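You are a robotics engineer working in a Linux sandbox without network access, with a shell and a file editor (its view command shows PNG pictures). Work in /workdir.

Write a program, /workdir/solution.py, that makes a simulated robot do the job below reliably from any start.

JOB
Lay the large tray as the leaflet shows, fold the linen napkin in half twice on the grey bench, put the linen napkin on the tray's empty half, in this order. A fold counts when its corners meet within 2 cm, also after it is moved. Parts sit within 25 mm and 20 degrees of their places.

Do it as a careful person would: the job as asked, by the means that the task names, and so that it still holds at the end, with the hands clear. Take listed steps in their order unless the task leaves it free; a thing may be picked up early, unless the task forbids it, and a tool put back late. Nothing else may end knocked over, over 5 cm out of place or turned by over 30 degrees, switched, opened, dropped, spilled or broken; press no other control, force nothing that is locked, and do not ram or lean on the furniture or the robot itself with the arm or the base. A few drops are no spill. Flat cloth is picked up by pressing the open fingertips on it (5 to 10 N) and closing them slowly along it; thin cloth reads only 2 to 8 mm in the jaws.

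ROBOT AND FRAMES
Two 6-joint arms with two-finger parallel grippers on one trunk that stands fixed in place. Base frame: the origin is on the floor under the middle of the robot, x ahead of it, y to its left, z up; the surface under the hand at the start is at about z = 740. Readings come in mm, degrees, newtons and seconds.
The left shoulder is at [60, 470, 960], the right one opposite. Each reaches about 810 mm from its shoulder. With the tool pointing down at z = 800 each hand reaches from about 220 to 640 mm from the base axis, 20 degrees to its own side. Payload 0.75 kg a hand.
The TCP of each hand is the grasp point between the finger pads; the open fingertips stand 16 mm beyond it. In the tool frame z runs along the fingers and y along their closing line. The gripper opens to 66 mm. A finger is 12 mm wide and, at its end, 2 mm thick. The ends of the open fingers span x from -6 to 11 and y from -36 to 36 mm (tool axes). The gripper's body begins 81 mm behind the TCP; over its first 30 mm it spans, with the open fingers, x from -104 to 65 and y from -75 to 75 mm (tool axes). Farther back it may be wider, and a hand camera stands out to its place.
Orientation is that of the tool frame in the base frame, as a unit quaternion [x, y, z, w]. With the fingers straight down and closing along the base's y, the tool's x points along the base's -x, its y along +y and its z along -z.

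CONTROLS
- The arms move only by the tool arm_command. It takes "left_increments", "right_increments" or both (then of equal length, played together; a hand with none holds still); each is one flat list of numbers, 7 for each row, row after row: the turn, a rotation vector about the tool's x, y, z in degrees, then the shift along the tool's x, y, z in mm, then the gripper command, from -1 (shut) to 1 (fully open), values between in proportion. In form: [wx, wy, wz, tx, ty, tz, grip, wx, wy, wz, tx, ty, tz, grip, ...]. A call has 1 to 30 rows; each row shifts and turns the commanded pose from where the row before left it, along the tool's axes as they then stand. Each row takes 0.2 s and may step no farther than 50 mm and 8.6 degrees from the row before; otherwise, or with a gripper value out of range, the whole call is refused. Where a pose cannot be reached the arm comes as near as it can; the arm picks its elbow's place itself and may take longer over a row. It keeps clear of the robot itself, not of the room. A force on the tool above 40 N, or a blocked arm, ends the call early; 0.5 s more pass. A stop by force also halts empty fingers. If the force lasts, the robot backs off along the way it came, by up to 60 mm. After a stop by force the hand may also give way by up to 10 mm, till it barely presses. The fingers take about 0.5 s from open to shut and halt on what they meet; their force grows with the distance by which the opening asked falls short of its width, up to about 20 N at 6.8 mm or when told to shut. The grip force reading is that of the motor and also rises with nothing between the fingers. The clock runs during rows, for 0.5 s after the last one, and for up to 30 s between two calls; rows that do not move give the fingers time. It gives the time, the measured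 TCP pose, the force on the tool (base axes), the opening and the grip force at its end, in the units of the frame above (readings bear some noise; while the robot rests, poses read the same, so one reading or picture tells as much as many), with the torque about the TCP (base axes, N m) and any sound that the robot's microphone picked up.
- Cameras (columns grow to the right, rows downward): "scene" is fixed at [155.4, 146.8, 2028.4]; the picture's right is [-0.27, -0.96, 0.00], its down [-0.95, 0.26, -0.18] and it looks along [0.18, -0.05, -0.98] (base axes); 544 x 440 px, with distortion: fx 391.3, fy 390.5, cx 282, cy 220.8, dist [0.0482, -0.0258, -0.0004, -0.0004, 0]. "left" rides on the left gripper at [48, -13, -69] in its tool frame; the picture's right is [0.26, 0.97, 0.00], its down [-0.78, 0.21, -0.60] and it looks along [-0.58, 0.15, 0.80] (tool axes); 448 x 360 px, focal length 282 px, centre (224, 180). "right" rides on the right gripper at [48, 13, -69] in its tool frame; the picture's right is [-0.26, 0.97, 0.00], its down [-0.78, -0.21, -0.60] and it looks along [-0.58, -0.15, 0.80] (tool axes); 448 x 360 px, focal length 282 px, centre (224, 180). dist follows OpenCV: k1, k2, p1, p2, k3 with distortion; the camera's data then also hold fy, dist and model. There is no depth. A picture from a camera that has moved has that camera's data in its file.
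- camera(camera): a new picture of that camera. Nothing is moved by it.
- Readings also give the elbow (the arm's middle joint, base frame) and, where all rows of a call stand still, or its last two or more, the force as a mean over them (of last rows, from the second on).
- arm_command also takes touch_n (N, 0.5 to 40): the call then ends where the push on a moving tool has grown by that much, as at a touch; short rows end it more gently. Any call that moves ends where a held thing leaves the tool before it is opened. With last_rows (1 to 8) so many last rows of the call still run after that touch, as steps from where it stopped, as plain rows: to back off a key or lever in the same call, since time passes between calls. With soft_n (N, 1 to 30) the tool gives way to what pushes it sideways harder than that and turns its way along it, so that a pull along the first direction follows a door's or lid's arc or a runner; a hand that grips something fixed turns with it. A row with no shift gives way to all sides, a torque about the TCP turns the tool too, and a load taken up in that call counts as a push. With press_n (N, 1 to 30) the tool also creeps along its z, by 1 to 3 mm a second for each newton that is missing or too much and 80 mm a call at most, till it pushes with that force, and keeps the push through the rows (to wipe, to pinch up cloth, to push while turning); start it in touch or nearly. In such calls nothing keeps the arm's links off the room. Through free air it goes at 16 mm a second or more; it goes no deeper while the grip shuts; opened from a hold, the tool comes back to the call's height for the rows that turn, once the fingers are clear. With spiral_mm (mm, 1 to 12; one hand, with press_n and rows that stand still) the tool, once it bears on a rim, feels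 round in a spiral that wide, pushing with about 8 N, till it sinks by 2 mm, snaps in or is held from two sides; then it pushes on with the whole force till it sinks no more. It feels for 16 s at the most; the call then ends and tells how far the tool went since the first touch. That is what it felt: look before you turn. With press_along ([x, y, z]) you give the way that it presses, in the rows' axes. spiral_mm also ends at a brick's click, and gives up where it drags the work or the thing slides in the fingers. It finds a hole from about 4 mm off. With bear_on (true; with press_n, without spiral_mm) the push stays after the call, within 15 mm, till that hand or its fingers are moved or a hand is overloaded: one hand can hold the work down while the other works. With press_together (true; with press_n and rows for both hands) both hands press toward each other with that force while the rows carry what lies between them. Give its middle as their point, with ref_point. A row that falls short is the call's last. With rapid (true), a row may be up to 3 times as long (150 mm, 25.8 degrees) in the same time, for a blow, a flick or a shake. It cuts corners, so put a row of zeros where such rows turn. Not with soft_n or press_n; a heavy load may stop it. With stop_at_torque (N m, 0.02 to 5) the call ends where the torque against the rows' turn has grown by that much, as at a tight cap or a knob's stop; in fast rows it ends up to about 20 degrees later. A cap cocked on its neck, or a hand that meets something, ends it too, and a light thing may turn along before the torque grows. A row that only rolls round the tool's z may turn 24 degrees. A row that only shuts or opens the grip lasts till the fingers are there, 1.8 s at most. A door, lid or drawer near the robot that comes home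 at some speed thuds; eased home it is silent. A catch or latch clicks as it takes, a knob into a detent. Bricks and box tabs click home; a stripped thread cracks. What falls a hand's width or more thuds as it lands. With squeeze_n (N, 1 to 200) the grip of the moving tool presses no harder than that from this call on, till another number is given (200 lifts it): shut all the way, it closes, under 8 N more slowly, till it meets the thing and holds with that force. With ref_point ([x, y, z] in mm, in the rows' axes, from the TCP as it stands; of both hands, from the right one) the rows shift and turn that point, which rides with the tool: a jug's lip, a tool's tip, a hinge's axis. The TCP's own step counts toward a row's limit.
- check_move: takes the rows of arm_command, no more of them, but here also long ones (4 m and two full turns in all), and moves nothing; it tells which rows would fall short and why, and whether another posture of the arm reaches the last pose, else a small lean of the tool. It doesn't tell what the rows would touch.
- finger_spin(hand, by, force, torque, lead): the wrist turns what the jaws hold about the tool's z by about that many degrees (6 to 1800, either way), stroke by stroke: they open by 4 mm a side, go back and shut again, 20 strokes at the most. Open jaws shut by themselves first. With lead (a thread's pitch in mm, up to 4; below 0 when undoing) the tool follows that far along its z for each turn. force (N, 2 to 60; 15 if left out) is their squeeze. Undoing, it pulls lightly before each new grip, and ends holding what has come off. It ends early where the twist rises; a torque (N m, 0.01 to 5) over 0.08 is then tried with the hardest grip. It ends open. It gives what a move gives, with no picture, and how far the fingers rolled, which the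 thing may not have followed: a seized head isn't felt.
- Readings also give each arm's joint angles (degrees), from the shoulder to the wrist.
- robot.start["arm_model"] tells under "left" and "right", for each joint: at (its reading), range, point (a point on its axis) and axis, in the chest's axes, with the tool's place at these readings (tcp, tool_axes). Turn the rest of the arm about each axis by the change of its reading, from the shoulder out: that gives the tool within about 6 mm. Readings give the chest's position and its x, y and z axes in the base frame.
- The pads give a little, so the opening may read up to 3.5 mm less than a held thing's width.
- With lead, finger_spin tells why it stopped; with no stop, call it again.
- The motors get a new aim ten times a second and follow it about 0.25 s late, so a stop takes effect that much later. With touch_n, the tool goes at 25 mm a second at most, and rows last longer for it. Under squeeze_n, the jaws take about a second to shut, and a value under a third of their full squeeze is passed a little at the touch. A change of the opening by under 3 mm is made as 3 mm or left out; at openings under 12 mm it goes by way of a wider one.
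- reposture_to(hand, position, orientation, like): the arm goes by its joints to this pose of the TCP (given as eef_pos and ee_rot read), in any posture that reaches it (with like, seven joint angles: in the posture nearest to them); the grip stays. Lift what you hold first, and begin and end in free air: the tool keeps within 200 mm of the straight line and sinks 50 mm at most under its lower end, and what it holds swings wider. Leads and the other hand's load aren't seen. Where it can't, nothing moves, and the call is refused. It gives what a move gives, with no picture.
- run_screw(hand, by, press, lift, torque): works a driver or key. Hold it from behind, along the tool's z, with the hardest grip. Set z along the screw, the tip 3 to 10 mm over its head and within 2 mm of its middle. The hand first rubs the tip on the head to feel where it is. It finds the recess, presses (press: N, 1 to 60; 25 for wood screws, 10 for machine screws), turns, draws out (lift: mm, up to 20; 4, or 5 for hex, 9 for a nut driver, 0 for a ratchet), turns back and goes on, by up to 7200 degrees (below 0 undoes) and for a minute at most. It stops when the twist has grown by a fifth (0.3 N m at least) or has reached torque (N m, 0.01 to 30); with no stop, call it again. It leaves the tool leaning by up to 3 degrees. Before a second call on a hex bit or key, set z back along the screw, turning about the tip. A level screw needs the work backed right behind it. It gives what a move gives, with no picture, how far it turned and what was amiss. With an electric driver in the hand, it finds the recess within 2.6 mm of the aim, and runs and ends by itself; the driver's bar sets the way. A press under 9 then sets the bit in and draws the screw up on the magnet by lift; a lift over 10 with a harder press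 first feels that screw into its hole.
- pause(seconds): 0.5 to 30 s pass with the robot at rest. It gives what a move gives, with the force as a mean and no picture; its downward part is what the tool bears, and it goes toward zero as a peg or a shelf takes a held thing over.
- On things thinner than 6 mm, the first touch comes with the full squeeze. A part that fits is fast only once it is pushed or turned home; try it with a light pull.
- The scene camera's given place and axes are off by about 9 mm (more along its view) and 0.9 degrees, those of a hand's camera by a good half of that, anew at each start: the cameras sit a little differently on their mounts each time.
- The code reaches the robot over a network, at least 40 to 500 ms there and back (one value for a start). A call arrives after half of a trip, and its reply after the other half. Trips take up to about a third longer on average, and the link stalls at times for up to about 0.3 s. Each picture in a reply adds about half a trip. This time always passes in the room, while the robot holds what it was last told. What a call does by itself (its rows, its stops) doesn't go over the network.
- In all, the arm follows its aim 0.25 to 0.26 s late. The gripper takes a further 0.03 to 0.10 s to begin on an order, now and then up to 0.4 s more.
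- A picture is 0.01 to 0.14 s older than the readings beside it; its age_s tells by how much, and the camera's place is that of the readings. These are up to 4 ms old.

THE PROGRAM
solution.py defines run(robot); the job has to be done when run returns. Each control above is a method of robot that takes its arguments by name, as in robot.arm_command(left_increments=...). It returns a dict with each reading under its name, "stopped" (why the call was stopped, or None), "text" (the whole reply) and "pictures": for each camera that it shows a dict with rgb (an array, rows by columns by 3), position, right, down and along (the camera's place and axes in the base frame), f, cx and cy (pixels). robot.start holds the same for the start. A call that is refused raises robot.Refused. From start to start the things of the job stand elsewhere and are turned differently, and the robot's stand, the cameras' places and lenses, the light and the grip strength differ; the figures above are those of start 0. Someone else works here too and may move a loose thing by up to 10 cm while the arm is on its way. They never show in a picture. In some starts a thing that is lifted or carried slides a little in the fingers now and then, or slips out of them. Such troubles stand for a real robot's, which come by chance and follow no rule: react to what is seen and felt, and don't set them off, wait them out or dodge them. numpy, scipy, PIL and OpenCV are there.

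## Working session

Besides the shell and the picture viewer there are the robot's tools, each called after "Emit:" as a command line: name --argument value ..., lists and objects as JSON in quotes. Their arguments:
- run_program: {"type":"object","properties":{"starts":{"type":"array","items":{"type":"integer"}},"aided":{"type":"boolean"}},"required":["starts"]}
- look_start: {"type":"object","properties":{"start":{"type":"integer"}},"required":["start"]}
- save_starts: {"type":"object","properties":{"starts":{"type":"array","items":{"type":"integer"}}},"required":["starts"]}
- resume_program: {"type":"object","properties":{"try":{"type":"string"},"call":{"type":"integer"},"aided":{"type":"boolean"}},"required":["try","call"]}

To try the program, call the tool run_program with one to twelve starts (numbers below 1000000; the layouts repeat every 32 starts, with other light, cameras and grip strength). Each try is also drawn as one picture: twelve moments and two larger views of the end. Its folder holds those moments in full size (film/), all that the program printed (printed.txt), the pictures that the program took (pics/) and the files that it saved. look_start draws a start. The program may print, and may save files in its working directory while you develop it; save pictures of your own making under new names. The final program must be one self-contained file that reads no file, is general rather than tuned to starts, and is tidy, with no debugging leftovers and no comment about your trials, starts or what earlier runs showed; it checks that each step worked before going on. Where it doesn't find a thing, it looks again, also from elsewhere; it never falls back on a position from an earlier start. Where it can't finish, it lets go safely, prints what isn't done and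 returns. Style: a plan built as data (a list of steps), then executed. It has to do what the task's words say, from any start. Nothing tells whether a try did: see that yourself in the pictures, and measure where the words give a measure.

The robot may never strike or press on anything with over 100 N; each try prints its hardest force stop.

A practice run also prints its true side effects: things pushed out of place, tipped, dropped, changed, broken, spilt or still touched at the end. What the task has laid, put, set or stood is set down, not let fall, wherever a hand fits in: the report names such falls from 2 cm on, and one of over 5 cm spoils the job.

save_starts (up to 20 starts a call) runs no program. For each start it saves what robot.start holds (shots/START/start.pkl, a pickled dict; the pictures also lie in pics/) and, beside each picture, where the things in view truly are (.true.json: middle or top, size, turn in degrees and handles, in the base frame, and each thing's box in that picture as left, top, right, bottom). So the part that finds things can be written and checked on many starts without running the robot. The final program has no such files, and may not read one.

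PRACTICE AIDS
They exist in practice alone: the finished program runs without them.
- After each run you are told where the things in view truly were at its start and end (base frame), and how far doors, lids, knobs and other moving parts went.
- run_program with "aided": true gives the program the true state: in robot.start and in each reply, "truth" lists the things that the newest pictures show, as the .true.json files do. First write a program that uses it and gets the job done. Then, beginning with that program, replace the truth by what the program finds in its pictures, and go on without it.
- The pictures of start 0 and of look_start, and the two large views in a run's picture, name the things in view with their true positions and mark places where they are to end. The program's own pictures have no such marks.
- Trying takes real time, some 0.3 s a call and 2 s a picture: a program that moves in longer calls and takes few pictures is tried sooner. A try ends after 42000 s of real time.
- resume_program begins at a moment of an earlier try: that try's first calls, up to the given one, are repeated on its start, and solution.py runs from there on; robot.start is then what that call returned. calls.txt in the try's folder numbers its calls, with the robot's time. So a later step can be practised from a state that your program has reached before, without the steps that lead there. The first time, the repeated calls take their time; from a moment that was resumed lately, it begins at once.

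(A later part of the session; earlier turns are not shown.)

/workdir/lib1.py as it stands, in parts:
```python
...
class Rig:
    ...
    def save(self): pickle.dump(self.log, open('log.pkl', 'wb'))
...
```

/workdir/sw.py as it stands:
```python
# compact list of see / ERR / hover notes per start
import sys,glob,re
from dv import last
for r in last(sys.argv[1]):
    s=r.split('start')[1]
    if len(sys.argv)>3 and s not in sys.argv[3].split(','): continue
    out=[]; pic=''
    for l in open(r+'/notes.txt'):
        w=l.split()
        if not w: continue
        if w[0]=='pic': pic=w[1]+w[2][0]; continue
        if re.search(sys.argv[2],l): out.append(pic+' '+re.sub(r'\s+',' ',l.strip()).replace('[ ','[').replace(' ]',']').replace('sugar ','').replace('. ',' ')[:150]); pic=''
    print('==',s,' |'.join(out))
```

Emit:
run_program --starts '[0,1,2,3,4,5,7,9,11,15,34,43]' --aided true

```text
start 0: the program ran to its end; ended at 168 s after 82 calls; force stops 0; side effects: none; picture: runs/034_start0/film.png
truly, at the start (base frame, mm): green saucer middle [326.0, 265.0, 751.0], turned -85.0 degrees; green cup middle [639.0, 252.0, 771.0], turned 117.0 degrees; sugar sachet middle [566.0, -303.0, 781.0], turned -78.0 degrees; linen napkin middle [400.0, -50.0, 740.0], its own corners [[255.0, 85.0, 740.0], [265.0, -195.0, 740.0], [545.0, -185.0, 740.0], [535.0, 95.0, 740.0]], 100% lying open; grey bench top [560.0, -150.0, 740.0], turned -90.0 degrees; tray's empty half top [390.0, -332.0, 748.0], turned -90.0 degrees; microwave timer dial middle [550.0, 827.0, 1007.0], turned to 0.0 degrees (shut 0.0, open 300.0); large wooden tray middle [390.0, -415.0, 748.0], turned -90.0 degrees; sugar holder middle [566.0, -303.0, 752.0], turned -78.0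 degrees; leaflet middle [737.0, -483.0, 873.0], turned -98.0 degrees
truly, at the end (base frame, mm): green saucer middle [326.0, 265.0, 751.0], turned -85.0 degrees; green cup middle [639.0, 252.0, 771.0], turned 117.0 degrees; sugar sachet middle [566.0, -303.0, 781.0], turned -78.0 degrees; linen napkin middle [335.0, -49.0, 741.0], its own corners [[219.0, 88.0, 740.0], [223.0, -192.0, 740.0], [456.0, -183.0, 740.0], [442.0, 96.0, 740.0]], 85% lying open; grey bench top [560.0, -150.0, 740.0], turned -90.0 degrees; tray's empty half top [390.0, -332.0, 748.0], turned -90.0 degrees; large wooden tray middle [390.0, -415.0, 748.0], turned -90.0 degrees
truly, parts that move: microwave timer dial turns from 0 (shut) to 300 (open) degrees: 0 at the start, 0 to 0 on the way, 0 at the end
Could not fold the napkin in half: the napkin cannot be made out.
Not done: fold the napkin in half; fold the napkin in half again; make the napkin's corners meet; put the napkin on the tray's empty half; make the napkin's corners meet on the tray.

start 1: the program ran to its end; ended at 288 s after 129 calls; force stops 0; side effects: none; picture: runs/034_start1/film.png
truly, at the start (base frame, mm): green saucer middle [337.0, 254.0, 751.0], turned -117.0 degrees; green cup middle [594.0, 213.0, 771.0], turned 32.0 degrees; sugar sachet middle [635.0, -357.0, 781.0], turned -95.0 degrees; linen napkin middle [450.0, -50.0, 740.0], its own corners [[305.0, 85.0, 740.0], [315.0, -195.0, 740.0], [595.0, -185.0, 740.0], [585.0, 95.0, 740.0]], 100% lying open; grey bench top [610.0, -150.0, 740.0], turned -90.0 degrees; tray's empty half top [440.0, -332.0, 748.0], turned -90.0 degrees; microwave timer dial middle [600.0, 827.0, 1007.0], turned to 0.0 degrees (shut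 0.0, open 300.0); microwave power dial middle [600.0, 827.0, 1104.0], turned to 180.0 degrees (shut 0.0, open 180.0); large wooden tray middle [440.0, -415.0, 748.0], turned -90.0 degrees; sugar holder middle [635.0, -357.0, 752.0], turned -95.0 degrees; leaflet middle [806.0, -377.0, 873.0], turned -96.0 degrees
truly, at the end (base frame, mm): green saucer middle [337.0, 254.0, 751.0], turned -117.0 degrees; green cup middle [594.0, 213.0, 771.0], turned 32.0 degrees; sugar sachet middle [635.0, -357.0, 781.0], turned -95.0 degrees; linen napkin middle [439.0, -344.0, 754.0], its own corners [[402.0, -269.0, 763.0], [397.0, -268.0, 750.0], [397.0, -280.0, 748.0], [397.0, -276.0, 751.0]], 19% lying open; grey bench top [610.0, -150.0, 740.0], turned -90.0 degrees; tray's empty half top [440.0, -332.0, 748.0], turned -90.0 degrees; large wooden tray middle [440.0, -415.0, 748.0], turned -90.0 degrees
truly, parts that move: microwave timer dial turns from 0 (shut) to 300 (open) degrees: 0 at the start, 0 to 0 on the way, 0 at the end; microwave power dial turns from 0 (shut) to 180 (open) degrees: 180 at the start, 180 to 180 on the way, 180 at the end

start 2: the program ran to its end; ended at 218 s after 108 calls; force stops 0; side effects: none; picture: runs/034_start2/film.png
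truly, at the start (base frame, mm): green saucer middle [366.0, 304.0, 751.0], turned -102.0 degrees; green cup middle [646.0, 289.0, 771.0], turned 149.0 degrees; sugar sachet middle [629.0, -267.0, 781.0], turned -84.0 degrees; linen napkin middle [450.0, 50.0, 740.0], its own corners [[305.0, 185.0, 740.0], [315.0, -95.0, 740.0], [595.0, -85.0, 740.0], [585.0, 195.0, 740.0]], 100% lying open; grey bench top [610.0, -50.0, 740.0], turned -90.0 degrees; tray's empty half top [440.0, -232.0, 748.0], turned -90.0 degrees; microwave timer dial middle [600.0, 927.0, 1007.0], turned to 0.0 degrees (shut 0.0, open 300.0); microwave power dial middle [600.0, 927.0, 1104.0], turned to 180.0 degrees (shut 0.0, open 180.0); brass finial middle [400.0, -1040.0, 775.0], turned -90.0 degrees
truly, at the end (base frame, mm): green saucer middle [366.0, 304.0, 751.0], turned -102.0 degrees; green cup middle [646.0, 289.0, 771.0], turned 149.0 degrees; sugar sachet middle [629.0, -267.0, 781.0], turned -84.0 degrees; linen napkin middle [312.0, 62.0, 741.0], its own corners [[419.0, 135.0, 741.0], [219.0, 103.0, 719.0], [213.0, 114.0, 715.0], [415.0, 148.0, 740.0]], 35% lying open; grey bench top [610.0, -50.0, 740.0], turned -90.0 degrees; tray's empty half top [440.0, -232.0, 748.0], turned -90.0 degrees; large wooden tray middle [440.0, -315.0, 748.0], turned -90.0 degrees
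truly, parts that move: microwave timer dial turns from 0 (shut) to 300 (open) degrees: 0 at the start, 0 to 0 on the way, 0 at the end; microwave power dial turns from 0 (shut) to 180 (open) degrees: 180 at the start, 180 to 180 on the way, 180 at the end
Could not fold the napkin in half again: the napkin cannot be made out.
Not done: fold the napkin in half again; make the napkin's corners meet; put the napkin on the tray's empty half; make the napkin's corners meet on the tray.

start 3: the program ran to its end; ended at 253 s after 115 calls; force stops 0; side effects: none; picture: runs/034_start3/film.png
truly, at the start (base frame, mm): green saucer middle [417.0, 437.0, 751.0], turned 99.0 degrees; green cup middle [656.0, 191.0, 771.0], turned 133.0 degrees; sugar sachet middle [572.0, -59.0, 781.0], turned -113.0 degrees; linen napkin middle [343.0, 234.0, 740.0], its own corners [[204.0, 375.0, 740.0], [202.0, 95.0, 740.0], [482.0, 93.0, 740.0], [484.0, 373.0, 740.0]], 100% lying open; grey bench top [560.0, 100.0, 740.0], turned -90.0 degrees; tray's empty half top [390.0, -82.0, 748.0], turned -90.0 degrees; large wooden tray middle [390.0, -165.0, 748.0], turned -90.0 degrees; sugar holder middle [572.0, -59.0, 752.0], turned -113.0 degrees; leaflet middle [756.0, -176.0, 873.0], turned -99.0 degrees
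truly, at the end (base frame, mm): green saucer middle [417.0, 437.0, 751.0], turned 99.0 degrees; green cup middle [656.0, 191.0, 771.0], turned 133.0 degrees; sugar sachet middle [572.0, -59.0, 781.0], turned -113.0 degrees; linen napkin middle [391.0, -91.0, 754.0], its own corners [[361.0, -7.0, 748.0], [340.0, -33.0, 750.0], [346.0, -10.0, 750.0], [353.0, -5.0, 749.0]], 19% lying open; grey bench top [560.0, 100.0, 740.0], turned -90.0 degrees; tray's empty half top [390.0, -82.0, 748.0], turned -90.0 degrees

start 4: the program ran to its end; ended at 280 s after 111 calls; force stops 0; side effects: none; picture: runs/034_start4/film.png
truly, at the start (base frame, mm): green saucer middle [359.0, 208.0, 751.0], turned -117.0 degrees; green cup middle [550.0, 223.0, 771.0], turned -72.0 degrees; sugar sachet middle [649.0, -346.0, 781.0], turned -92.0 degrees; linen napkin middle [481.0, -106.0, 740.0], its own corners [[335.0, 28.0, 740.0], [347.0, -252.0, 740.0], [627.0, -240.0, 740.0], [615.0, 40.0, 740.0]], 100% lying open; grey bench top [610.0, -200.0, 740.0], turned -90.0 degrees; tray's empty half top [440.0, -382.0, 748.0], turned -90.0 degrees; large wooden tray middle [440.0, -465.0, 748.0], turned -90.0 degrees
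truly, at the end (base frame, mm): green saucer middle [359.0, 208.0, 751.0], turned -117.0 degrees; green cup middle [550.0, 223.0, 771.0], turned -72.0 degrees; sugar sachet middle [649.0, -346.0, 781.0], turned -92.0 degrees; linen napkin middle [441.0, -383.0, 752.0], its own corners [[386.0, -312.0, 755.0], [387.0, -304.0, 756.0], [389.0, -316.0, 748.0], [390.0, -324.0, 752.0]], 19% lying open; grey bench top [610.0, -200.0, 740.0], turned -90.0 degrees; tray's empty half top [440.0, -382.0, 748.0], turned -90.0 degrees; large wooden tray middle [440.0, -465.0, 748.0], turned -90.0 degrees

start 5: the program ran to its end; ended at 278 s after 114 calls; force stops 0; side effects: none; picture: runs/034_start5/film.png
truly, at the start (base frame, mm): green saucer middle [366.0, 334.0, 751.0], turned 16.0 degrees; green cup middle [634.0, 200.0, 771.0], turned 46.0 degrees; sugar sachet middle [581.0, -113.0, 781.0], turned -66.0 degrees; linen napkin middle [400.0, 0.0, 740.0], its own corners [[255.0, 135.0, 740.0], [265.0, -145.0, 740.0], [545.0, -135.0, 740.0], [535.0, 145.0, 740.0]], 100% lying open; grey bench top [560.0, -100.0, 740.0], turned -90.0 degrees; tray's empty half top [390.0, -282.0, 748.0], turned -90.0 degrees; large wooden tray middle [390.0, -365.0, 748.0], turned -90.0 degrees; microwave timer dial middle [550.0, 877.0, 1007.0], turned to 0.0 degrees (shut 0.0, open 300.0); sugar holder middle [581.0, -113.0, 752.0], turned -66.0 degrees
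truly, at the end (base frame, mm): green saucer middle [366.0, 334.0, 751.0], turned 16.0 degrees; green cup middle [634.0, 200.0, 771.0], turned 46.0 degrees; sugar sachet middle [581.0, -113.0, 781.0], turned -66.0 degrees; linen napkin middle [323.0, 65.0, 742.0], its own corners [[426.0, 143.0, 741.0], [211.0, 110.0, 745.0], [211.0, 117.0, 740.0], [427.0, 148.0, 740.0]], 37% lying open; grey bench top [560.0, -100.0, 740.0], turned -90.0 degrees; tray's empty half top [390.0, -282.0, 748.0], turned -90.0 degrees; large wooden tray middle [390.0, -365.0, 748.0], turned -90.0 degrees
truly, parts that move: microwave timer dial turns from 0 (shut) to 300 (open) degrees: 0 at the start, 0 to 0 on the way, 0 at the end
Could not fold the napkin in half again: the napkin cannot be made out.
Not done: fold the napkin in half again; make the napkin's corners meet; put the napkin on the tray's empty half; make the napkin's corners meet on the tray.

start 7: the program ran to its end; ended at 159 s after 82 calls; force stops 0; side effects: none; picture: runs/034_start7/film.png
truly, at the start (base frame, mm): green saucer middle [338.0, 184.0, 751.0], turned -86.0 degrees; green cup middle [524.0, 92.0, 771.0], turned -37.0 degrees; sugar sachet middle [629.0, -354.0, 781.0], turned -80.0 degrees; linen napkin middle [450.0, -150.0, 740.0], its own corners [[305.0, -15.0, 740.0], [315.0, -295.0, 740.0], [595.0, -285.0, 740.0], [585.0, -5.0, 740.0]], 100% lying open; grey bench top [610.0, -250.0, 740.0], turned -90.0 degrees; tray's empty half top [440.0, -432.0, 748.0], turned -90.0 degrees; large wooden tray middle [440.0, -515.0, 748.0], turned -90.0 degrees; sugar holder middle [629.0, -354.0, 752.0], turned -80.0 degrees
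truly, at the end (base frame, mm): green saucer middle [338.0, 184.0, 751.0], turned -86.0 degrees; green cup middle [524.0, 92.0, 771.0], turned -37.0 degrees; sugar sachet middle [629.0, -354.0, 781.0], turned -80.0 degrees; linen napkin middle [390.0, -154.0, 741.0], its own corners [[268.0, -20.0, 740.0], [284.0, -299.0, 740.0], [507.0, -292.0, 740.0], [503.0, -12.0, 740.0]], 85% lying open; grey bench top [610.0, -250.0, 740.0], turned -90.0 degrees; tray's empty half top [440.0, -432.0, 748.0], turned -90.0 degrees; large wooden tray middle [440.0, -515.0, 748.0], turned -90.0 degrees
Could not fold the napkin in half: the napkin cannot be made out.
Not done: fold the napkin in half; fold the napkin in half again; make the napkin's corners meet; put the napkin on the tray's empty half; make the napkin's corners meet on the tray.

start 9: the program ran to its end; ended at 319 s after 136 calls; force stops 0; side effects: none; picture: runs/034_start9/film.png
truly, at the start (base frame, mm): green saucer middle [356.0, 323.0, 751.0], turned -86.0 degrees; green cup middle [665.0, 180.0, 771.0], turned -74.0 degrees; sugar sachet middle [629.0, -223.0, 781.0], turned -75.0 degrees; linen napkin middle [442.0, 42.0, 740.0], its own corners [[290.0, 168.0, 740.0], [316.0, -110.0, 740.0], [594.0, -84.0, 740.0], [568.0, 194.0, 740.0]], 100% lying open; grey bench top [610.0, -50.0, 740.0], turned -90.0 degrees; tray's empty half top [440.0, -232.0, 748.0], turned -90.0 degrees
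truly, at the end (base frame, mm): green saucer middle [356.0, 323.0, 751.0], turned -86.0 degrees; green cup middle [665.0, 180.0, 771.0], turned -74.0 degrees; sugar sachet middle [629.0, -223.0, 781.0], turned -75.0 degrees; linen napkin middle [436.0, -231.0, 753.0], its own corners [[394.0, -171.0, 748.0], [392.0, -170.0, 755.0], [390.0, -162.0, 749.0], [394.0, -164.0, 748.0]], 17% lying open; grey bench top [610.0, -50.0, 740.0], turned -90.0 degrees; tray's empty half top [440.0, -232.0, 748.0], turned -90.0 degrees; large wooden tray middle [440.0, -315.0, 748.0], turned -90.0 degrees

start 11: the program ran to its end; ended at 367 s after 181 calls; force stops 0; side effects: none; picture: runs/034_start11/film.png
truly, at the start (base frame, mm): green saucer middle [400.0, 396.0, 751.0], turned -84.0 degrees; green cup middle [582.0, 274.0, 771.0], turned -81.0 degrees; sugar sachet middle [566.0, -218.0, 781.0], turned -94.0 degrees; linen napkin middle [386.0, 16.0, 740.0], its own corners [[239.0, 148.0, 740.0], [254.0, -131.0, 740.0], [533.0, -116.0, 740.0], [518.0, 163.0, 740.0]], 100% lying open; grey bench top [560.0, -100.0, 740.0], turned -90.0 degrees; tray's empty half top [390.0, -282.0, 748.0], turned -90.0 degrees; sugar holder middle [566.0, -218.0, 752.0], turned -94.0 degrees; large wooden tray middle [390.0, -365.0, 748.0], turned -90.0 degrees; leaflet middle [733.0, -239.0, 873.0], turned -95.0 degrees
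truly, at the end (base frame, mm): green saucer middle [400.0, 396.0, 751.0], turned -84.0 degrees; green cup middle [582.0, 274.0, 771.0], turned -81.0 degrees; sugar sachet middle [566.0, -218.0, 781.0], turned -94.0 degrees; linen napkin middle [388.0, -285.0, 753.0], its own corners [[338.0, -224.0, 748.0], [342.0, -226.0, 753.0], [343.0, -220.0, 752.0], [338.0, -223.0, 748.0]], 15% lying open; grey bench top [560.0, -100.0, 740.0], turned -90.0 degrees; tray's empty half top [390.0, -282.0, 748.0], turned -90.0 degrees; large wooden tray middle [390.0, -365.0, 748.0], turned -90.0 degrees
Could not put the napkin on the tray's empty half: the napkin cannot be made out.
Not done: put the napkin on the tray's empty half; make the napkin's corners meet on the tray.

start 15: the program ran to its end; ended at 268 s after 116 calls; force stops 0; side effects: none; picture: runs/034_start15/film.png
truly, at the start (base frame, mm): green saucer middle [418.0, 281.0, 751.0], turned 174.0 degrees; green cup middle [701.0, 187.0, 771.0], turned 86.0 degrees; sugar sachet middle [621.0, -116.0, 781.0], turned -87.0 degrees; linen napkin middle [450.0, 50.0, 740.0], its own corners [[305.0, 185.0, 740.0], [315.0, -95.0, 740.0], [595.0, -85.0, 740.0], [585.0, 195.0, 740.0]], 100% lying open; grey bench top [610.0, -50.0, 740.0], turned -90.0 degrees; tray's empty half top [440.0, -232.0, 748.0], turned -90.0 degrees; brass finial middle [450.0, -1040.0, 775.0], turned -90.0 degrees
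truly, at the end (base frame, mm): green saucer middle [418.0, 281.0, 751.0], turned 174.0 degrees; green cup middle [701.0, 187.0, 771.0], turned 86.0 degrees; sugar sachet middle [621.0, -116.0, 781.0], turned -87.0 degrees; linen napkin middle [325.0, 57.0, 742.0], its own corners [[437.0, 118.0, 741.0], [215.0, 105.0, 732.0], [215.0, 117.0, 732.0], [431.0, 129.0, 740.0]], 36% lying open; grey bench top [610.0, -50.0, 740.0], turned -90.0 degrees; tray's empty half top [440.0, -232.0, 748.0], turned -90.0 degrees; large wooden tray middle [440.0, -315.0, 748.0], turned -90.0 degrees
Could not fold the napkin in half again: the napkin cannot be made out.
Not done: fold the napkin in half again; make the napkin's corners meet; put the napkin on the tray's empty half; make the napkin's corners meet on the tray.

start 34: the program ran to its end; ended at 276 s after 123 calls; force stops 0; side effects: none; picture: runs/034_start34/film.png
truly, at the start (base frame, mm): green saucer middle [366.0, 304.0, 751.0], turned -102.0 degrees; green cup middle [646.0, 289.0, 771.0], turned 149.0 degrees; sugar sachet middle [629.0, -267.0, 781.0], turned -84.0 degrees; linen napkin middle [450.0, 50.0, 740.0], its own corners [[305.0, 185.0, 740.0], [315.0, -95.0, 740.0], [595.0, -85.0, 740.0], [585.0, 195.0, 740.0]], 100% lying open; grey bench top [610.0, -50.0, 740.0], turned -90.0 degrees; tray's empty half top [440.0, -232.0, 748.0], turned -90.0 degrees; large wooden tray middle [440.0, -315.0, 748.0], turned -90.0 degrees; sugar holder middle [629.0, -267.0, 752.0], turned -84.0 degrees
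truly, at the end (base frame, mm): green saucer middle [366.0, 304.0, 751.0], turned -102.0 degrees; green cup middle [646.0, 289.0, 771.0], turned 149.0 degrees; sugar sachet middle [629.0, -267.0, 781.0], turned -84.0 degrees; linen napkin middle [436.0, -228.0, 755.0], its own corners [[406.0, -151.0, 748.0], [391.0, -169.0, 749.0], [400.0, -151.0, 749.0], [393.0, -153.0, 748.0]], 19% lying open; grey bench top [610.0, -50.0, 740.0], turned -90.0 degrees; tray's empty half top [440.0, -232.0, 748.0], turned -90.0 degrees; large wooden tray middle [440.0, -315.0, 748.0], turned -90.0 degrees

start 43: the program ran to its end; ended at 164 s after 74 calls; force stops 0; side effects: none; picture: runs/034_start43/film.png
truly, at the start (base frame, mm): green saucer middle [400.0, 396.0, 751.0], turned -84.0 degrees; green cup middle [582.0, 274.0, 771.0], turned -81.0 degrees; sugar sachet middle [566.0, -218.0, 781.0], turned -94.0 degrees; linen napkin middle [386.0, 16.0, 740.0], its own corners [[239.0, 148.0, 740.0], [254.0, -131.0, 740.0], [533.0, -116.0, 740.0], [518.0, 163.0, 740.0]], 100% lying open; grey bench top [560.0, -100.0, 740.0], turned -90.0 degrees; tray's empty half top [390.0, -282.0, 748.0], turned -90.0 degrees; sugar holder middle [566.0, -218.0, 752.0], turned -94.0 degrees; large wooden tray middle [390.0, -365.0, 748.0], turned -90.0 degrees; leaflet middle [733.0, -239.0, 873.0], turned -95.0 degrees
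truly, at the end (base frame, mm): green saucer middle [400.0, 396.0, 751.0], turned -84.0 degrees; green cup middle [582.0, 274.0, 771.0], turned -81.0 degrees; sugar sachet middle [566.0, -218.0, 781.0], turned -94.0 degrees; linen napkin middle [389.0, 132.0, 746.0], its own corners [[531.0, 174.0, 741.0], [251.0, 166.0, 741.0], [245.0, 162.0, 740.0], [524.0, 183.0, 740.0]], 30% lying open; grey bench top [560.0, -100.0, 740.0], turned -90.0 degrees; tray's empty half top [390.0, -282.0, 748.0], turned -90.0 degrees; large wooden tray middle [390.0, -365.0, 748.0], turned -90.0 degrees
Could not fold the napkin in half: the napkin cannot be made out.
Not done: fold the napkin in half; fold the napkin in half again; make the napkin's corners meet; put the napkin on the tray's empty half; make the napkin's corners meet on the tray.
```

```bash
cd /workdir && python3 sw.py 034 "VARIANT|FAKE|RESULT|REL|TROUBLE|plan|STOP|see napkin|Traceback" | cut -c1-210
```

```text
== 0  VARIANT {'biases': (2.2, 1.3), 'depth': 11, 'force': 7, 'limit': 12, 'fake': 0} |0s see napkin 0.96 [377.2 -52.2 740.] 2.19 |12s RESULT calibrate the arms and the cameras 52.9 |17r RESULT find the things 
== 1  VARIANT {'biases': (2.2, 1.3), 'depth': 11, 'force': 7, 'limit': 12, 'fake': 2} |0s see napkin 1.0 [464.2 -53 740.] 3.12 |12s RESULT calibrate the arms and the cameras 55.4 |16r RESULT find the things on 
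== 2  VARIANT {'biases': (2.2, 1.3), 'depth': 11, 'force': 7, 'limit': 12, 'fake': 1} |0s see napkin 1.0 [438.8 24.2 740.] 2.19 |12s RESULT calibrate the arms and the cameras 52.0 |16r RESULT find the things on
== 3  VARIANT {'biases': (2.2, 1.3), 'depth': 11, 'force': 7, 'limit': 12, 'fake': 2} |0s see napkin 0.86 [353.2 228.2 740.] 0.0 |12s RESULT calibrate the arms and the cameras 53.7 |16r RESULT find the things o
== 4  VARIANT {'biases': (2.2, 1.3), 'depth': 11, 'force': 7, 'limit': 12, 'fake': 2} |0s see napkin 1.0 [487.5 -113 740.] 1.56 |12s RESULT calibrate the arms and the cameras 60.6 |16r RESULT find the things on
== 5  VARIANT {'biases': (2.2, 1.3), 'depth': 11, 'force': 7, 'limit': 12, 'fake': 1} |0s see napkin 1.0 [397.5 7 740.] 2.19 |12s RESULT calibrate the arms and the cameras 60.8 |18r RESULT find the things on th
== 7  VARIANT {'biases': (2.2, 1.3), 'depth': 11, 'force': 7, 'limit': 12, 'fake': 0} |0s see napkin 1.0 [447 -152.8 740.] 1.88 |12s RESULT calibrate the arms and the cameras 53.8 |16r RESULT find the things on
== 9  VARIANT {'biases': (2.2, 1.3), 'depth': 11, 'force': 7, 'limit': 12, 'fake': 2} |0s see napkin 1.0 [461.2 61.8 740.] 5.94 |12s RESULT calibrate the arms and the cameras 59.9 |16r RESULT find the things on
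== 11  VARIANT {'biases': (2.2, 1.3), 'depth': 11, 'force': 7, 'limit': 12, 'fake': 1} |0s see napkin 0.98 [376.5 26.5 740.] 2.81 |12s RESULT calibrate the arms and the cameras 51.9 |16r RESULT find the things 
== 15  VARIANT {'biases': (2.2, 1.3), 'depth': 11, 'force': 7, 'limit': 12, 'fake': 1} |0s see napkin 0.62 [489.8 52.8 740.] 0.94 |12s RESULT calibrate the arms and the cameras 56.8 |16r RESULT find the things 
== 34  VARIANT {'biases': (2.2, 1.3), 'depth': 11, 'force': 7, 'limit': 12, 'fake': 2} |0s see napkin 1.0 [453.8 33.2 740.] 2.19 |12s RESULT calibrate the arms and the cameras 55.8 |16r RESULT find the things o
== 43  VARIANT {'biases': (2.2, 1.3), 'depth': 11, 'force': 7, 'limit': 12, 'fake': 1} |0s see napkin 0.99 [390.8 44.5 740.] 3.75 |12s RESULT calibrate the arms and the cameras 52.6 |16r RESULT find the things 
```

```bash
cd /workdir && python3 sw.py 034 "FAKE|RESULT (fold|make|put|carry|tips)|REL|TROUBLE|plan|STOP|Traceback" 0 2 5 7 43 11 15
```

```text
== 0 18r plan fold [398.6 -48.3 740.] 92.33 to [400 -120 740.] 165.0 [12 -30 10.] [0 -30 -20.] ease 9.0 run 145.0 half 124.0 |20r REL pinch l level 0.2 -0.2 shift 0.5 0.2 z 1.2 F 18 w 1.9 None | REL pinch r level -0.1 0.1 shift -0.4 1.3 z 0.0 F 17 w 1.6 None |22r FAKE | plan pull left [309.6 -51.9 740.] [239.7 -54.8 740.] 12.0 30.0 16.24 | plan pull right [309.6 -51.9 740.] [239.7 -54.8 740.] 12.0 20.0 16.24 |31r TROUBLE fold the napkin in half the napkin cannot be made out
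```

```bash
cd /workdir && cat vw.py sw.py | head -60
```

```text
# vw.py run|- starts|- cols scale sel...   sel: index, a:b, tag or tag/cam-letter
from dv import *
run,starts,cols,sc,*sel=sys.argv[1:]; ims=[]
for s,L in logs(None if run=='-' else run):
    if starts!='-' and s not in starts.split(','): continue
    idx=[]
    for q in sel or [':']:
        if ':' in q: a,b=q.split(':'); idx+=list(range(len(L)))[int(a) if a else None:int(b) if b else None]
        elif q.lstrip('-').isdigit(): idx.append(int(q)%len(L))
        else:
            t,c=(q.split('/')+[''])[:2]; idx+=[i for i,l in enumerate(L) if l['tag'].startswith(t) and l['cam'].startswith(c)]
    ims+=[tile(L[i],float(sc),f'{s}:{i}') for i in sorted(set(idx))]
sheet(ims,int(cols),'tmp/a.png')
# compact list of see / ERR / hover notes per start
import sys,glob,re
from dv import last
for r in last(sys.argv[1]):
    s=r.split('start')[1]
    if len(sys.argv)>3 and s not in sys.argv[3].split(','): continue
    out=[]; pic=''
    for l in open(r+'/notes.txt'):
        w=l.split()
        if not w: continue
        if w[0]=='pic': pic=w[1]+w[2][0]; continue
        if re.search(sys.argv[2],l): out.append(pic+' '+re.sub(r'\s+',' ',l.strip()).replace('[ ','[').replace(' ]',']').replace('sugar ','').replace('. ',' ')[:150]); pic=''
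    print('==',s,' |'.join(out))
```

```bash
cd /workdir && python3 sw.py 034 "FAKE|RESULT (fold|make|put|carry|tips)|REL|TROUBLE|plan|STOP|Traceback" 1,2,3,11,43
```

```text
== 1 17r plan fold [451.5 -48.8 740.] 92.01 to [400 -120 740.] 165.0 [12 -30 10.] [0 -30 -20.] ease 8.98 run 145.0 half 124.0 |19r REL pinch l level -0.0 -0.0 shift 0.8 -0.1 z 0.3 F 19 w 3.2 None | REL pinch r level -0.0 -0.2 shift 0.0 -0.4 z -0.2 F 19 w 5.5 None |21r REL up 1.7 1.5 None | REL up 1.7 1.5 None |22r REL laid 1.7 1.5 None |24r RESULT fold the napkin in half 140.4 [15.0, 15.0, 15.0, 15.0] |25r plan fold [415.3 -63.7 740.] 74.68 to [470 0 740.] 90.0 [32 30 10.] [32 30 10.] ease 9.0 run 230.0 half 48.0 |27r REL pinch l level 0.2 -0.3 shift 0.8 1.0 z 1.7 F 18 w 2.0 None | REL pinch r level -0.1 -0.1 shift 0.4 2.2 z 2.2 F 18 w 2.1 None |29r REL up 2.0 2.0 None | REL up 2.0 2.0 None |30r REL laid 2.0 2.0 None |32r RESULT fold the napkin in half again 199.7 26 | plan corner 0 -44.69 8.0 9.0 |33l RESULT tips 19.81 true 26 |34l REL pinch l level -0.0 0.2 shift -1.2 0.0 z 0.7 F 12 w 12.6 None |35l plan corner 0 -44.69 8.0 9.0 |36l RESULT tips 3.2 true 19 | RESULT make the napkin's corners meet 226.8 19 |41r REL pinch r level -2.7 -2.7 shift -0.6 -24.2 z 1.8 F 4 w 2.0 None |42r REL drawn 2.0 None |44r RESULT carry [4.5 -7.5 0.] -11.88 | RESULT put the napkin on the tray's empty half 279.9 19 | plan corner 1 -56.88 8.0 9.0 |45r RESULT tips 2.5 true 19 | RESULT make the napkin's corners meet on the tray 284.1 19
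== 2 17r plan fold [447.7 49.4 740.] 91.69 to [400 20 740.] 5.0 [-4 30 -30.] [12 30 20.] ease 9.0 run 185.0 half 124.0 |19r REL pinch l level -0.1 0.1 shift 0.8 3.4 z -0.4 F 16 w 1.6 None | REL pinch r level -0.0 0.1 shift 1.5 1.6 z 0.7 F 12 w 1.6 None |21r REL up 1.6 1.6 None | REL up 1.6 1.6 None |22r REL laid 1.6 1.6 None |24r RESULT fold the napkin in half 127.8 [9.0, 17.0, 17.0, 9.0] |25r plan fold [391.1 75.8 740.] 93.48 to [470 -20 740.] 105.0 [32 30 20.] [32 30 0.] ease 7.58 run 230.0 half 47.43 |27r REL pinch l level -0.0 -0.2 shift 0.9 0.0 z 1.7 F 19 w 1.8 None | REL pinch r level 0.1 0.1 shift 2.7 2.4 z 2.9 F 16 w 2.0 None |29r FAKE | plan pull left [305.2 70.6 740.] [229.4 66 740.] 32.0 30.0 3.8 | plan pull right [305.2 70.6 740.] [229.4 66 740.] 32.0 30.0 3.8 |38r TROUBLE fold the napkin in half again the napkin cannot be made out
== 3 17l plan fold [341.5 234.2 740.] 88.97 to [400 80 740.] 5.0 [8 20 -20.] [24 30 20.] ease 3.21 run 145.0 half 123.86 |19r REL pinch l level 0.0 0.0 shift -0.2 0.1 z -0.1 F 18 w 1.7 None | REL pinch r level -0.1 0.0 shift -0.1 2.7 z -0.3 F 16 w 1.7 None |21r REL up 1.7 1.7 None | REL up 1.7 1.7 None |22r REL laid 1.7 1.7 None |24r RESULT fold the napkin in half 137.0 [12.0, 16.0, 16.0, 12.0] |25r plan fold [394.2 135.7 740.] 93.7 to [470 100 740.] 75.0 [36 30 0.] [36 30 10.] ease 6.82 run 230.0 half 46.7 |27r REL pinch l level -0.5 -0.9 shift 1.2 5.0 z 2.4 F 19 w 1.7 None | REL pinch r level -0.1 0.6 shift 0.4 1.0 z 0.9 F 17 w 2.0 None |29r REL up 1.7 2.0 None | REL up 1.7 2.0 None |30r REL laid 1.7 2.0 None |32r RESULT fold the napkin in half again 192.5 26 | plan corner 0 -53.75 8.0 9.0 |33l RESULT tips 6.73 true 26 | RESULT make the napkin's corners meet 201.0 26 |36r REL pinch r level -2.3 -2.1 shift 0.8 -19.4 z 1.4 F 3 w 2.0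 None |37r REL drawn 2.0 None |39r RESULT carry [0 0 0.] -15.31 | RESULT put the napkin on the tray's empty half 239.4 33 | plan corner 0 -60.31 8.0 9.0 |40l RESULT tips 11.4 true 33 | RESULT make the napkin's corners meet on the tray 248.2 33
== 11 17r plan fold [383.7 14.4 740.] 93.12 to [400 20 740.] 5.0 [-4 30 -30.] [12 30 20.] ease 9.0 run 185.0 half 124.0 |19r REL pinch l level 0.2 0.2 shift 0.4 -0.3 z 0.3 F 7 w 1.5 None | REL pinch r level 0.1 -0.1 shift 0.2 -0.3 z 0.5 F 20 w 1.5 None |21r REL up 1.5 1.5 None | REL up 1.5 1.5 None |22r REL laid 1.5 1.5 None |24r RESULT fold the napkin in half 129.2 [9.0, 14.0, 14.0, 9.0] |25r plan fold [394.2 75 740.] 94.26 to [470 80 740.] 75.0 [32 30 10.] [40 30 20.] ease 8.31 run 230.0 half 48.0 |27r REL pinch l level 0.0 0.0 shift 2.2 1.2 z 2.4 F 18 w 1.9 None | REL pinch r level -0.2 0.4 shift 1.0 -3.4 z 2.4 F 20 w 4.2 None |29r FAKE | plan pull left [308.5 68.7 740.] [232.7 63 740.] 32.0 30.0 4.64 | plan pull right [308.5 68.7 740.] [232.7 63 740.] 32.0 30.0 4.64 |36r plan fold [327.7 69.5 740.] 96.64 to [470 -40 740.] 105.0 [36 30 20.] [36 30 0.] ease 9.0 run 230.0 half 45.92 |38r REL pinch l level 0.1 0.3 shift 1.0 1.7 z 2.2 F 18 w 2.3 None | REL pinch r level -0.2 0.3 shift 0.5 1.9 z 2.5 F 19 w 2.7 None |40r REL up 2.3 2.7 None | REL up 2.3 2.7 None |41r REL laid 2.3 2.7 None |43r RESULT fold the napkin in half again 259.1 17 | plan corner 0 -25.31 8.0 9.0 |44l RESULT tips 18.72 true 17 |45l REL pinch l level 0.1 0.1 shift 1.1 -0.2 z 0.6 F 12 w 12.2 None |46l plan corner 0 -25.31 8.0 9.0 |47l RESULT tips 3.91 true 8 | RESULT make the napkin's corners meet 282.5 8 |54r REL pinch r level -2.6 -2.8 shift -0.5 -23.1 z 0.5 F 4 w 2.3 None |55r REL drawn 2.3 None |63r TROUBLE put the napkin on the tray's empty half the napkin cannot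 be made out
== 43 17r plan fold [384.9 14.8 740.] 93.23 to [400 20 740.] 5.0 [-4 30 -30.] [12 30 20.] ease 9.0 run 185.0 half 123.96 |19r REL pinch l level -0.0 0.2 shift 0.9 1.3 z 0.1 F 15 w 1.7 None | REL pinch r level -0.0 -0.3 shift 0.7 -3.3 z 0.3 F 21 w 1.7 None |21r REL up 1.7 1.7 None | REL up 1.7 1.7 None |22r REL laid 1.7 1.7 None |30l TROUBLE fold the napkin in half the napkin cannot be made out
```

```bash
cd /workdir && python3 vw.py 034 0,2,43 4 0.9 pinch/r pull pulled && cp tmp/a.png tmp/b.png
```

```text
(no output)
```

View /workdir/tmp/b.png

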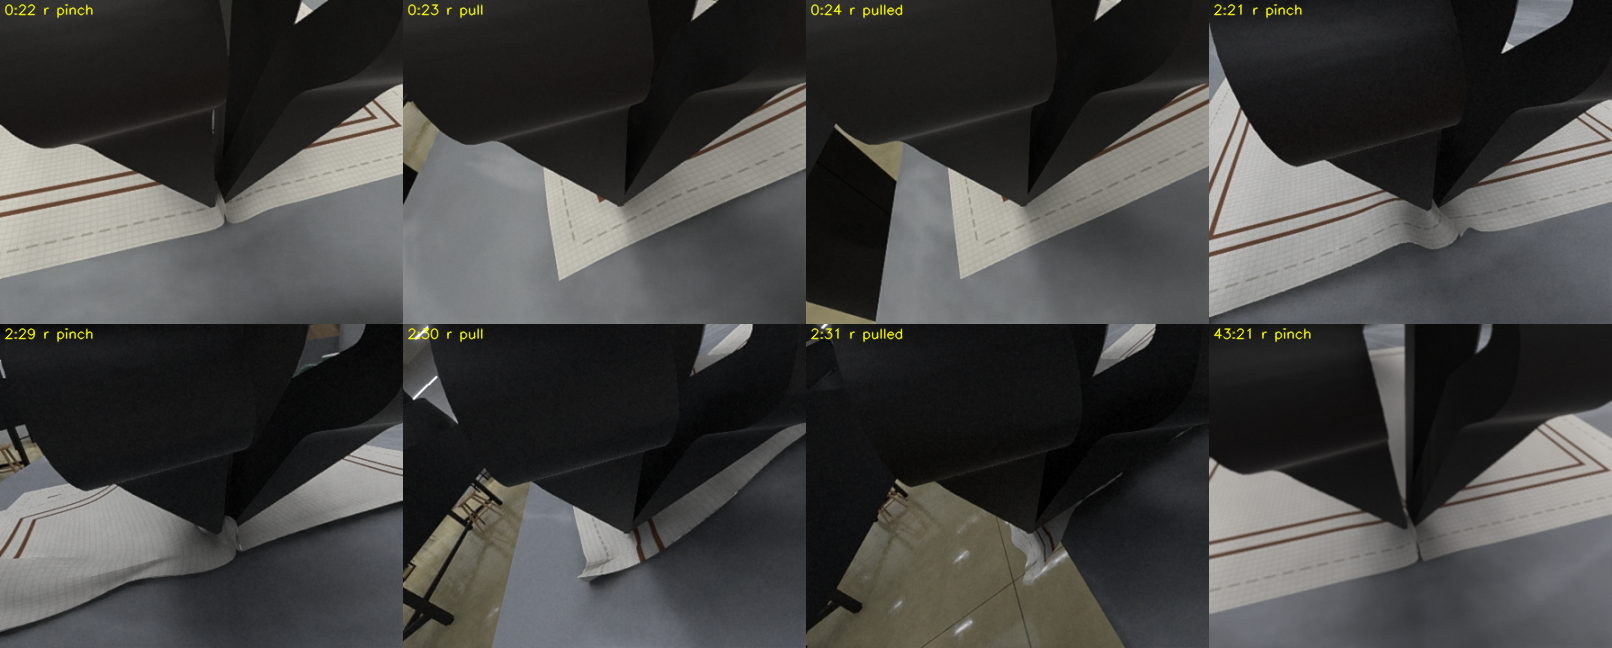

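```bash
cd /workdir && python3 vw.py 034 0 4 0.9 25:29 && cp tmp/a.png tmp/b1.png; python3 vw.py 034 43 4 0.9 22:26 && cp tmp/a.png tmp/b2.png; python3 vw.py 034 11 4 0.9 55:59 && cp tmp/a.png tmp/b3.png;  python3 vw.py 034 3 4 0.9 32 33 39 40 && cp tmp/a.png tmp/b4.png; python3 -c "
from PIL import Image
import numpy as np
ims=[Image.open(f'tmp/b{i}.png').convert('RGB') for i in (1,2,3,4)]
W=max(i.width for i in ims); H=sum(i.height for i in ims)
o=Image.new('RGB',(W,H)); y=0
for i in ims: o.paste(i,(0,y)); y+=i.height
o.save('tmp/b.png')"; python3 sw.py 034 "see napkin|corners|  napkin" 0,43,11 | tr '|' '\n' | tail -60 | cut -c1-200
```

```text
29r napkin pinch [[507, 136, 741], [291, 126, 741], [287, 139, 740], [506, 142, 740]] 763.0 0.36 [[287, 139], [295, 9], [508, 21], [506, 142]] 
30r napkin pull [[508, 143, 741], [287, 116, 742], [285, 131, 740], [501, 152, 740]] 761.0 0.37 [[285, 131], [298, 4], [517, 25], [501, 152]] 
31r napkin pulled [[448, 135, 741], [215, 109, 743], [220, 126, 740], [441, 144, 740]] 760.0 0.38 [[220, 126], [228, -2], [452, 18], [441, 144]] 
32r see napkin 0.6 [305.2 68.1 740.] 5.62 
 corners [[440.1, 142.4], [160.2, 114.1], [173.7, -9.7], [450.5, 24.1]] [15 0 13 19] 
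33r see napkin 0.67 [354 72.6 740.] 5.62 
 corners [[486.0, 146.6], [208.9, 119.7], [218.6, -5.0], [498.6, 32.8]] [16 20 16 0] 
34r see napkin 0.67 [306 68.1 740.] 5.94 
 corners [[439.7, 142.2], [160.3, 115.4], [174.2, -11.0], [451.0, 24.2]] [16 0 16 20] 
35s see napkin 0.63 [306 67.8 740.] 5.62 
 corners [[440.1, 142.9], [190.5, 117.9], [190.8, -6.8], [450.2, 22.9]] [18 20 18 20] 
36r see napkin 0.62 [351 73.8 740.] 6.25 
 corners [[432.8, 140.9], [208.5, 119.2], [218.8, -5.7], [529.8, 34.9]] [20 19 14 7] 
 napkin seen [[444, 135, 741], [212, 109, 741], [216, 124, 743], [437, 145, 740]] 760.0 0.38 [[216, 124], [226, -6], [449, 18], [437, 145]] 
40r napkin pinch [[410, 139, 741], [241, 112, 741], [250, 130, 740], [406, 144, 740]] 768.0 0.28 [[250, 130], [257, 0], [423, 24], [406, 144]] 
42r napkin laid [[381, -7, 740], [378, -12, 743], [385, 7, 740], [378, -7, 741]] 774.0 0.15 [[385, 7], [411, -118], [488, -100], [458, 23]] 
43r see napkin 0.68 [457 -42.1 740.] 19.69 
 corners [[474.7, 26.3], [373.6, -0.6], [416.1, -121.2], [519.8, -86.3]] [18 18 19 20] 
 napkin seen [[381, -8, 740], [385, -11, 743], [388, 5, 740], [379, -8, 741]] 756.0 0.18 [[379, -8], [421, -119], [515, -85], [472, 27]] 
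47l RESULT make the napkin's corners meet 282.5 8 
49r see napkin 0.59 [433 -45.1 740.] 18.44 
 corners [[470.4, 31.7], [354.4, -14.1], [390.7, -119.3], [512.1, -84.9]] [13 0 16 20] 
50r see napkin 0.6 [432.2 -44.4 740.] 16.88 
 corners [[470.4, 32.0], [354.2, -15.6], [389.0, -118.0], [510.7, -83.8]] [15 0 17 20] 
51r see napkin 0.6 [433.7 -45.9 740.] 18.44 
 corners [[470.6, 31.3], [354.4, -12.5], [390.6, -119.5], [512.2, -86.1]] [15 0 17 20] 
52s see napkin 0.59 [432 -47.8 740.] 19.06 
 corners [[469.6, 27.6], [381.1, -2.3], [406.7, -114.7], [511.1, -87.2]] [19 20 20 20] 
53r see napkin 0.62 [453 -39.5 740.] 16.56 
 corners [[463.2, 28.7], [382.2, -3.6], [405.5, -114.7], [514.9, -84.1]] [20 19 19 12] 
 napkin seen [[383, -2, 740], [388, -4, 746], [385, 2, 744], [382, -2, 741]] 759.0 0.17 [[382, -2], [415, -112], [511, -83], [470, 31]] 
55r napkin pinch [[387, -4, 740], [390, -7, 743], [391, 2, 744], [387, -3, 740]] 763.0 0.14 [[387, -3], [414, -114], [492, -88], [476, 22]] 
56r napkin drawn [[339, -224, 748], [343, -227, 753], [344, -220, 753], [339, -223, 748]] 770.0 0.14 [[332, -335], [416, -337], [434, -224], [339, -223]] 
57r see napkin 0.52 [396.4 -281.8 748.] 83.12 
 corners [[462.5, -221.3], [340.2, -222.6], [327.4, -337.7], [455.5, -344.3]] [13 19 13 0] 
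58r see napkin 0.56 [397.1 -281 748.] 86.88 
 corners [[460.7, -216.7], [340.2, -224.5], [327.2, -336.8], [456.8, -342.7]] [16 19 13 0] 
59r see napkin 0.47 [361.9 -275 748.] 77.19 
60s see napkin 0.58 [368.2 -286.2 740.] 85.0 
 corners [[434.9, -224.3], [338.8, -222.6], [326.5, -338.3], [411.8, -345.2]] [20 20 20 20] 
61r see napkin 0.5 [397.5 -281 748.] 83.75 
62r see napkin 0.56 [397.5 -281 748.] 85.62 
 corners [[461.2, -217.1], [340.2, -224.2], [327.4, -336.3], [456.5, -343.6]] [16 19 13 0] 
63r see napkin 0.45 [361.5 -275 748.] 77.5
== 43 0s see napkin 0.99 [390.8 44.5 740.] 3.75 
 corners [[522.7, 194.7], [240.9, 175.4], [259.6, -106.0], [541.0, -86.8]] [20 20 20 20] 
17r see napkin 0.73 [384.3 14 740.] 3.75 
 corners [[517.0, 162.4], [237.1, 146.9], [253.9, -132.8], [532.6, -116.8]] [16 14 17 16] 
 napkin seen [[239, 148, 740], [254, -131, 740], [533, -116, 740], [518, 163, 740]] 740.0 1.0 [[239, 148], [254, -131], [533, -116], [518, 163]] 
21r napkin pinch [[265, 153, 740], [272, -127, 740], [503, -120, 740], [495, 160, 740]] 752.0 0.85 [[265, 153], [272, -127], [503, -120], [495, 160]] 
23r napkin laid [[535, 171, 742], [256, 160, 741], [249, 156, 740], [528, 178, 740]] 847.0 0.21 [[249, 156], [252, 101], [528, 134], [528, 178]] 
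24r see napkin 0.5 [383.2 159.6 740.] 6.25 
 corners [[497.4, 225.3], [239.4, 198.8], [250.8, 79.8], [551.1, 118.9]] [0 12 17 12] 
25l see napkin 0.49 [384 152.8 740.] 5.62 
26l see napkin 0.43 [387 154.3 740.] 5.62 
27s see napkin 0.6 [386.2 155.5 740.] 5.62 
 corners [[527.9, 181.7], [243.5, 162.3], [251.6, 80.4], [531.5, 111.0]] [20 20 20 20] 
28l see napkin 0.49 [384 152.5 740.] 5.62 
29l see napkin 0.5 [384 155.5 740.] 6.88 
30l see napkin 0.45 [387.8 152.5 740.] 5.62
```

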